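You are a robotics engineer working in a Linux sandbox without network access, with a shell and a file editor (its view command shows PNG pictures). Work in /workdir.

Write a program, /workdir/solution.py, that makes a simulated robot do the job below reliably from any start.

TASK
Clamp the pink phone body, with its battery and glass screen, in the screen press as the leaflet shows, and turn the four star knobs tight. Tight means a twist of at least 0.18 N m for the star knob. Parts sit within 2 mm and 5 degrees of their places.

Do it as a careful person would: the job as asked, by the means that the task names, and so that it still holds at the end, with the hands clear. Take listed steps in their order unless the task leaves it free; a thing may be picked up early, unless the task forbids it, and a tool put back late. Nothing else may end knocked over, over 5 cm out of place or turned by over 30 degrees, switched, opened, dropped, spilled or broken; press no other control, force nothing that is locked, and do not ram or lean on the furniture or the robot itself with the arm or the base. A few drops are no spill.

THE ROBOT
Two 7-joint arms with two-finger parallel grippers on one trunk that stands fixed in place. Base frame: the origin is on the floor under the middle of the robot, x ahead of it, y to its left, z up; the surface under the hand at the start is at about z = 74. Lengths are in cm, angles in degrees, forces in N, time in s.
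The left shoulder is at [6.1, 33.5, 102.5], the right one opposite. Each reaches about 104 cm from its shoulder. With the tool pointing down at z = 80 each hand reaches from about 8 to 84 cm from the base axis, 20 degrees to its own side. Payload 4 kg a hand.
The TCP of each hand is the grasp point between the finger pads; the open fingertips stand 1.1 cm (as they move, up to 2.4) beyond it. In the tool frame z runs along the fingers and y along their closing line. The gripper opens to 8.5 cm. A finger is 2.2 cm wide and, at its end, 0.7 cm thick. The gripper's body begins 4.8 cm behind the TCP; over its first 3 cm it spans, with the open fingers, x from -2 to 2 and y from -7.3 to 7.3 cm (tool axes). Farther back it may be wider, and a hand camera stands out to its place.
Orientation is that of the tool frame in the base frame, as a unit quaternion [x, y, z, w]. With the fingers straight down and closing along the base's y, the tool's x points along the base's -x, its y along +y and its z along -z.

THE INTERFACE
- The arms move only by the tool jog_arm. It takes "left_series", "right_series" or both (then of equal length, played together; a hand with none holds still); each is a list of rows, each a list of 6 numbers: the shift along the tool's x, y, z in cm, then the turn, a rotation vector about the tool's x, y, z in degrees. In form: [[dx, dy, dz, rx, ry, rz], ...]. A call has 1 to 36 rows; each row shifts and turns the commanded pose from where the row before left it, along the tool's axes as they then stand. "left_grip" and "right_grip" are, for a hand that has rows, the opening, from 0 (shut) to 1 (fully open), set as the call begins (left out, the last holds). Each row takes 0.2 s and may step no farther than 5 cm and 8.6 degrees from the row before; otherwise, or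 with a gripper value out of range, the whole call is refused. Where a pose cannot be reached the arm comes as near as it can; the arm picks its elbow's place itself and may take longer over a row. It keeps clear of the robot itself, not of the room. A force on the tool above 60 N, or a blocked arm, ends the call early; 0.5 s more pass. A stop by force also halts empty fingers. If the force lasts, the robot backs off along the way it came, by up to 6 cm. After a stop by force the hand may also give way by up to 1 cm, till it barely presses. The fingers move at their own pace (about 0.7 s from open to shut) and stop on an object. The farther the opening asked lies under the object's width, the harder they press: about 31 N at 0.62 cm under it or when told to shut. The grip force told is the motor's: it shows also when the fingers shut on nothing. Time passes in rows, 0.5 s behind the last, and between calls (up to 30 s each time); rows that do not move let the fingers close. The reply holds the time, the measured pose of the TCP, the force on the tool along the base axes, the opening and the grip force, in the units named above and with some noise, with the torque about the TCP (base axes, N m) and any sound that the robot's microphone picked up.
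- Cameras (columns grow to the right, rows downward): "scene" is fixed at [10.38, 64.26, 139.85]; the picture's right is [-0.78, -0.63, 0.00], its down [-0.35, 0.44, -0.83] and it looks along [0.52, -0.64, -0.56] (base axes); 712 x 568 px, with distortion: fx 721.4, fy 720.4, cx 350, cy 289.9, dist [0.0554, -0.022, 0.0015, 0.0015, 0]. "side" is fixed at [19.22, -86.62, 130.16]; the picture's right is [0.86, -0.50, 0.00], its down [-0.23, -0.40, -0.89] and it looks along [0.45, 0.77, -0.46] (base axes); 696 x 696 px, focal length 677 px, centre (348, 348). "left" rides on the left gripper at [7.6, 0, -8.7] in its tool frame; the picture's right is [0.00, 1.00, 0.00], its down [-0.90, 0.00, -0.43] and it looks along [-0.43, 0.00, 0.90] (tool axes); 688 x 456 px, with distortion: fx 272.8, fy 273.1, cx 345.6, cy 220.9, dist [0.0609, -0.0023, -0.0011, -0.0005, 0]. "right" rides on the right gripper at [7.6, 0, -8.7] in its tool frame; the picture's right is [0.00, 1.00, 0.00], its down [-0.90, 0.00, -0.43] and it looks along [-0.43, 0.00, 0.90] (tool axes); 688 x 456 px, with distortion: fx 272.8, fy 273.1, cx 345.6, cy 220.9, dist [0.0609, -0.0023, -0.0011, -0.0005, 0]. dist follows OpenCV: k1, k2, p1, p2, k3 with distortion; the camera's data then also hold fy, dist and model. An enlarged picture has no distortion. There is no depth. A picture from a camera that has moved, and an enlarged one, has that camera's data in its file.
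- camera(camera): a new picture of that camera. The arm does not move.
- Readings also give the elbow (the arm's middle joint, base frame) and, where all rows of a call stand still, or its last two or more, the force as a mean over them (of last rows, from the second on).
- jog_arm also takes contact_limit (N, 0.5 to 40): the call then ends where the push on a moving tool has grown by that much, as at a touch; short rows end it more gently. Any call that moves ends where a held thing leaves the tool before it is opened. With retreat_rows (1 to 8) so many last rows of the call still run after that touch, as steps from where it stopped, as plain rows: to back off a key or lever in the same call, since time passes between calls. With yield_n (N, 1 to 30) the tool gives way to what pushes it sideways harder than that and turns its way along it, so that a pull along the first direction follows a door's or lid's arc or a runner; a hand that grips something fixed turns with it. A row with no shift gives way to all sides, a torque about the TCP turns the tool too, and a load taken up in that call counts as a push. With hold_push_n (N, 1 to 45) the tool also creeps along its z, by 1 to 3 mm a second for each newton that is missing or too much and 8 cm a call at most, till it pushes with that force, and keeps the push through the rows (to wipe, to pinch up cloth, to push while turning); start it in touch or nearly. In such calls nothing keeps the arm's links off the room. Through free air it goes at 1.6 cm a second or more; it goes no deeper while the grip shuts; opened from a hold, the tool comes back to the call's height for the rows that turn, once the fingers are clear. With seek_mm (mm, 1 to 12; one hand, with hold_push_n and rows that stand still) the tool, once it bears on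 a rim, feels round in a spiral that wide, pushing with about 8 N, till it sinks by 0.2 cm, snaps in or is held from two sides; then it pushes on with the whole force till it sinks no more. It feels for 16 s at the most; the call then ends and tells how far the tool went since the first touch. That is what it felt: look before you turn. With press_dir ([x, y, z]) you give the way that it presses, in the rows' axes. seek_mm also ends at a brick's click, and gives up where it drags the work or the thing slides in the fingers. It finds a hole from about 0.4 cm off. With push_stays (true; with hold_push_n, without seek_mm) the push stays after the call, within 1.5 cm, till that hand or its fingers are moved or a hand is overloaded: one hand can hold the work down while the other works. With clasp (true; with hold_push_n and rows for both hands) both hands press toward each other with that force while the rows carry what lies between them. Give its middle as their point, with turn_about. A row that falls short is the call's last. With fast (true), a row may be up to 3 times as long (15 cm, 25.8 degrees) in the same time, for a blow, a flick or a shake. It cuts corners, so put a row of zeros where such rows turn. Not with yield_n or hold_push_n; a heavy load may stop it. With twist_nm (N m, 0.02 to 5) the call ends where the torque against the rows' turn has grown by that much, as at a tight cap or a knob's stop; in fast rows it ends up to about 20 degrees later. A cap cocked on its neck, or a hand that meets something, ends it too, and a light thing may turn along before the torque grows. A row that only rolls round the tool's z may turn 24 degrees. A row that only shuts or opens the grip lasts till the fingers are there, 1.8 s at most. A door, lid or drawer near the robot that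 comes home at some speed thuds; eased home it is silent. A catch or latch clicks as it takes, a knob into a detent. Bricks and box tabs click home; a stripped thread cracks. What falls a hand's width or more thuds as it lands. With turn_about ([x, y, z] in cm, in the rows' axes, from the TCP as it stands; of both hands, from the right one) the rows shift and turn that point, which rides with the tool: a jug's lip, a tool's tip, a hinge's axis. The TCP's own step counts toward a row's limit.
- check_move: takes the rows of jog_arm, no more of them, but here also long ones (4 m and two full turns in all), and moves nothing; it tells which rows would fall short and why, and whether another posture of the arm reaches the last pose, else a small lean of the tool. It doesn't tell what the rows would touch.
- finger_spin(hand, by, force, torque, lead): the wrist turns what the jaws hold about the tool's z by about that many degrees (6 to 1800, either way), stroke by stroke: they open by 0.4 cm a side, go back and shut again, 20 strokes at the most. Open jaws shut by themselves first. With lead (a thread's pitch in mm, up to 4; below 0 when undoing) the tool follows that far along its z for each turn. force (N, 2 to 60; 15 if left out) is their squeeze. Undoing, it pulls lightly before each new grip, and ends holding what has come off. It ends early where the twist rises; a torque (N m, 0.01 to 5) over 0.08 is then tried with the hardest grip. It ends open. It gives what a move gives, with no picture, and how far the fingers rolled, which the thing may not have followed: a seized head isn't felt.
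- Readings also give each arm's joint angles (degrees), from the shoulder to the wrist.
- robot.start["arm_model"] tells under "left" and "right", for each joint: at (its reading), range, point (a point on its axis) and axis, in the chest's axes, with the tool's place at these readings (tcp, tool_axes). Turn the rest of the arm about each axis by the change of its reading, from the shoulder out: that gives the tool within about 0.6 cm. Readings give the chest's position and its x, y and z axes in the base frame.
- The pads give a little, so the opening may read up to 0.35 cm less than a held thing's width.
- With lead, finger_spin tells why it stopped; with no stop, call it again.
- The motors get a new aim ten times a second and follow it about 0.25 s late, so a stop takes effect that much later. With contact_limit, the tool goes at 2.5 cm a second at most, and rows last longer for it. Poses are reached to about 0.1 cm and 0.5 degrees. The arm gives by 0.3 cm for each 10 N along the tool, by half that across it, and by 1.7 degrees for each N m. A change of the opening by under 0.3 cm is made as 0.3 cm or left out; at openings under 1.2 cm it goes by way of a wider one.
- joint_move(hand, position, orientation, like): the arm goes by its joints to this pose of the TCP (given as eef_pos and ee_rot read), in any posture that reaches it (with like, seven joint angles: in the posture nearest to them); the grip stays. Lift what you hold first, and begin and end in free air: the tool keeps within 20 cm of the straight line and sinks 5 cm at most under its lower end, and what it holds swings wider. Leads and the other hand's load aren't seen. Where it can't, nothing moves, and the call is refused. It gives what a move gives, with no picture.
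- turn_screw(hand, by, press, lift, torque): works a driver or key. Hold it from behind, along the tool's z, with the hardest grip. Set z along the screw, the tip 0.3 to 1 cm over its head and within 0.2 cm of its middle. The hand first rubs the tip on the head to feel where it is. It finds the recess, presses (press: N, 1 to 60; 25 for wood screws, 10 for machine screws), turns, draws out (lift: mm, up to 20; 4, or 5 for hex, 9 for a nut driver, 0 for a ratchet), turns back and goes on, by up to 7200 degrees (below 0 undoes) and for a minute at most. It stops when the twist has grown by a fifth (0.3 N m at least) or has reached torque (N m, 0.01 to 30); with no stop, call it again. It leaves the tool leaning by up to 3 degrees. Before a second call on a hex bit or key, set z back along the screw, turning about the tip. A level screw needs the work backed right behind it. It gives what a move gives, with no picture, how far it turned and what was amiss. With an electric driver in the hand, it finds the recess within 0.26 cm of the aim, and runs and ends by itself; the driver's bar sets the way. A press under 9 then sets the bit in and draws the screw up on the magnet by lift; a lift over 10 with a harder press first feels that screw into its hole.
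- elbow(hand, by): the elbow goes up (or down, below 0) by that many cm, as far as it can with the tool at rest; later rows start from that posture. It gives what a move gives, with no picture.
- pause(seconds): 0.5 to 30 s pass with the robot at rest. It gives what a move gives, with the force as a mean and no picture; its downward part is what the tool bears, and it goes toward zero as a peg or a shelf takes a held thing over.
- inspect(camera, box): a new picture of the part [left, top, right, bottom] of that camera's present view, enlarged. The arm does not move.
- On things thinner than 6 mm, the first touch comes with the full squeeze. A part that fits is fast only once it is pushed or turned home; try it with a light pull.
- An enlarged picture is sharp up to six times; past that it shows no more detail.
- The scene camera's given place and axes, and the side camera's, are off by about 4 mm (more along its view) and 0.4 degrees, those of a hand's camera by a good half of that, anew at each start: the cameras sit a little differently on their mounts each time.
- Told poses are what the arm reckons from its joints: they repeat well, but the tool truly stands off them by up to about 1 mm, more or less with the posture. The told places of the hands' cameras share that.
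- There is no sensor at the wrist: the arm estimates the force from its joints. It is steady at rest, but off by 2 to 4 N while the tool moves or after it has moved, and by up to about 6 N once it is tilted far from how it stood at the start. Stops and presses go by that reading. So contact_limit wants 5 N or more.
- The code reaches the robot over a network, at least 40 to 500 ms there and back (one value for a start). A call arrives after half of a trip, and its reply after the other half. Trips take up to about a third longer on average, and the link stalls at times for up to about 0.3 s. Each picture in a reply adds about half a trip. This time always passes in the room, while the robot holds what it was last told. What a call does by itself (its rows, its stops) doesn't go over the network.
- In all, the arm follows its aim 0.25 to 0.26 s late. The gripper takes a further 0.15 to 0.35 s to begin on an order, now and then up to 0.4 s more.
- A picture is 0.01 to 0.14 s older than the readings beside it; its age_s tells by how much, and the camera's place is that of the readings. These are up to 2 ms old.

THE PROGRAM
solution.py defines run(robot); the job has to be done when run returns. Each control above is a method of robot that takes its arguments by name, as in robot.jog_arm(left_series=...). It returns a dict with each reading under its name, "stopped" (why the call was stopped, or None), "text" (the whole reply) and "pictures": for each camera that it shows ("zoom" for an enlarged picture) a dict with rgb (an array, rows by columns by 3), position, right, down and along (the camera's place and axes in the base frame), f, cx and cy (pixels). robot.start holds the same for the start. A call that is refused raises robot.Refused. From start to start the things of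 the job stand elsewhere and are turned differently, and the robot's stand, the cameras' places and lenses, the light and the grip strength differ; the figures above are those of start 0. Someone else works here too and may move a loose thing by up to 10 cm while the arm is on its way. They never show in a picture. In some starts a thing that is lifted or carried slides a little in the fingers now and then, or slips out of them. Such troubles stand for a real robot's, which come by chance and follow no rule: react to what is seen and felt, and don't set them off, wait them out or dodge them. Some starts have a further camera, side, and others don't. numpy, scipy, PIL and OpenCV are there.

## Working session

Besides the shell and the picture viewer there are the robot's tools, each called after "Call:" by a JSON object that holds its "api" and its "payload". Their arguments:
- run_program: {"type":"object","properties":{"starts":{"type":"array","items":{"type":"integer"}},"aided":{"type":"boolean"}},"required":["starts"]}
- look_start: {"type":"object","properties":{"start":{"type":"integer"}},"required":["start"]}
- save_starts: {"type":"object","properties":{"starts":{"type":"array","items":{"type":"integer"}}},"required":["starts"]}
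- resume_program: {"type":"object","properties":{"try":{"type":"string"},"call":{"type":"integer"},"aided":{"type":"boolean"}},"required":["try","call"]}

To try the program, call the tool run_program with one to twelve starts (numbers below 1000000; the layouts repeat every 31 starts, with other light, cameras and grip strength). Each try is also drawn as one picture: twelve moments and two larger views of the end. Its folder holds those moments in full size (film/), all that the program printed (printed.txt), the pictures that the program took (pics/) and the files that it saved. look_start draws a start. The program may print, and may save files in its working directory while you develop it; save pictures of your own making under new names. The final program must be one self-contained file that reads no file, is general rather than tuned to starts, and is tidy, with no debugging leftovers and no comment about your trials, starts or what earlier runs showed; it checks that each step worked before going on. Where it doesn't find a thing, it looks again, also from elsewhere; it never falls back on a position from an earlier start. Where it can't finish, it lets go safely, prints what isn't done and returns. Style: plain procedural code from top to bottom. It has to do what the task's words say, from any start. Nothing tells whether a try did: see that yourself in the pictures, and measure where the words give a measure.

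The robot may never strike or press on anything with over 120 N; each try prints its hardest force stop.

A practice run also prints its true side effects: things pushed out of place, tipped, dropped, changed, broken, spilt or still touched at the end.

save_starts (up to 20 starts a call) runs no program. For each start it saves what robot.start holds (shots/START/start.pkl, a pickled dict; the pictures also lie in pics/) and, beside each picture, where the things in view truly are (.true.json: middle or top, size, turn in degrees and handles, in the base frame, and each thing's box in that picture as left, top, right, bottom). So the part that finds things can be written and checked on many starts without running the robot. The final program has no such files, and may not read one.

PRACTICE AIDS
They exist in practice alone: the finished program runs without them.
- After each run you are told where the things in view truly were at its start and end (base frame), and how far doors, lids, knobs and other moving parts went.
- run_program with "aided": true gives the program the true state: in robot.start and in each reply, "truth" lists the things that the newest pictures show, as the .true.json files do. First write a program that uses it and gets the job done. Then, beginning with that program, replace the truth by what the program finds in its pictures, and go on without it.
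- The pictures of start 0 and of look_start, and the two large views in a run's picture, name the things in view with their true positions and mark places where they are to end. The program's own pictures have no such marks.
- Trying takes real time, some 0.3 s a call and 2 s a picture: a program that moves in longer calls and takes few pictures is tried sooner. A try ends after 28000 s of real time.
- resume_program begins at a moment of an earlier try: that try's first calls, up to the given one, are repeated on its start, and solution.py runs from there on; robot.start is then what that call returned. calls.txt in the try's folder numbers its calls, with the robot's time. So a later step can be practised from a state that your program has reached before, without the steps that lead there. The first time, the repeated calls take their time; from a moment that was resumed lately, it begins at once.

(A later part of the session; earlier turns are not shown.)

View /workdir/view/ends.png

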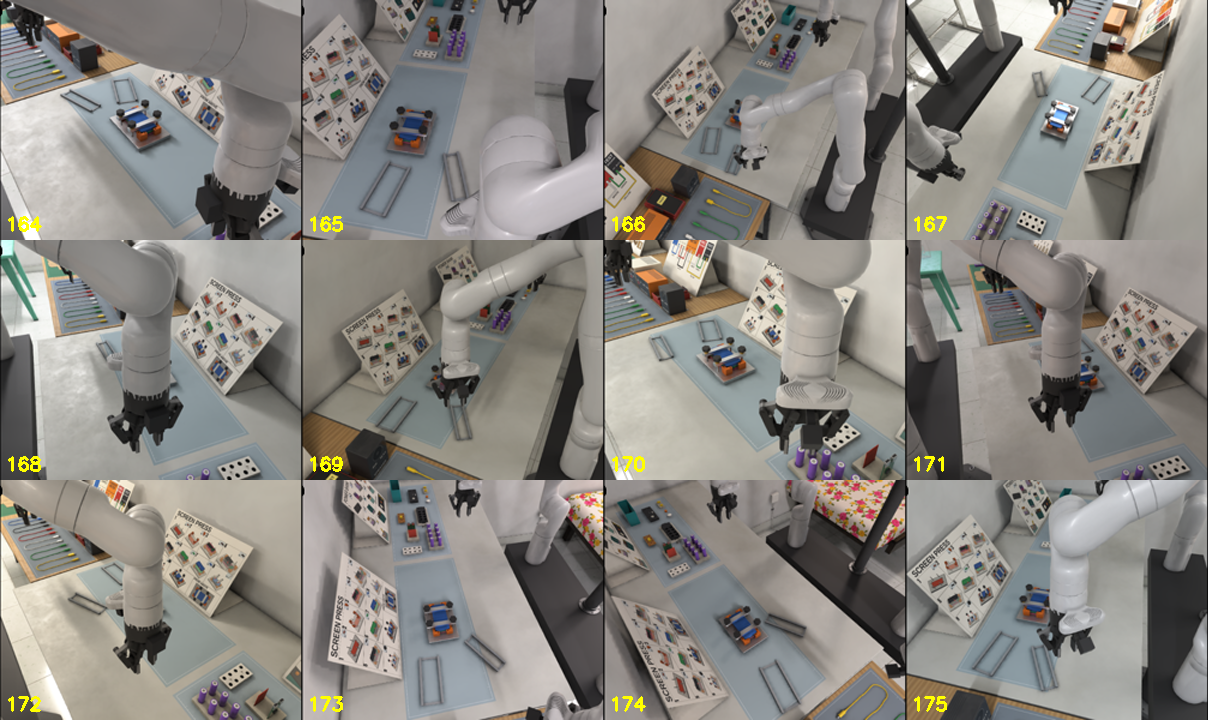

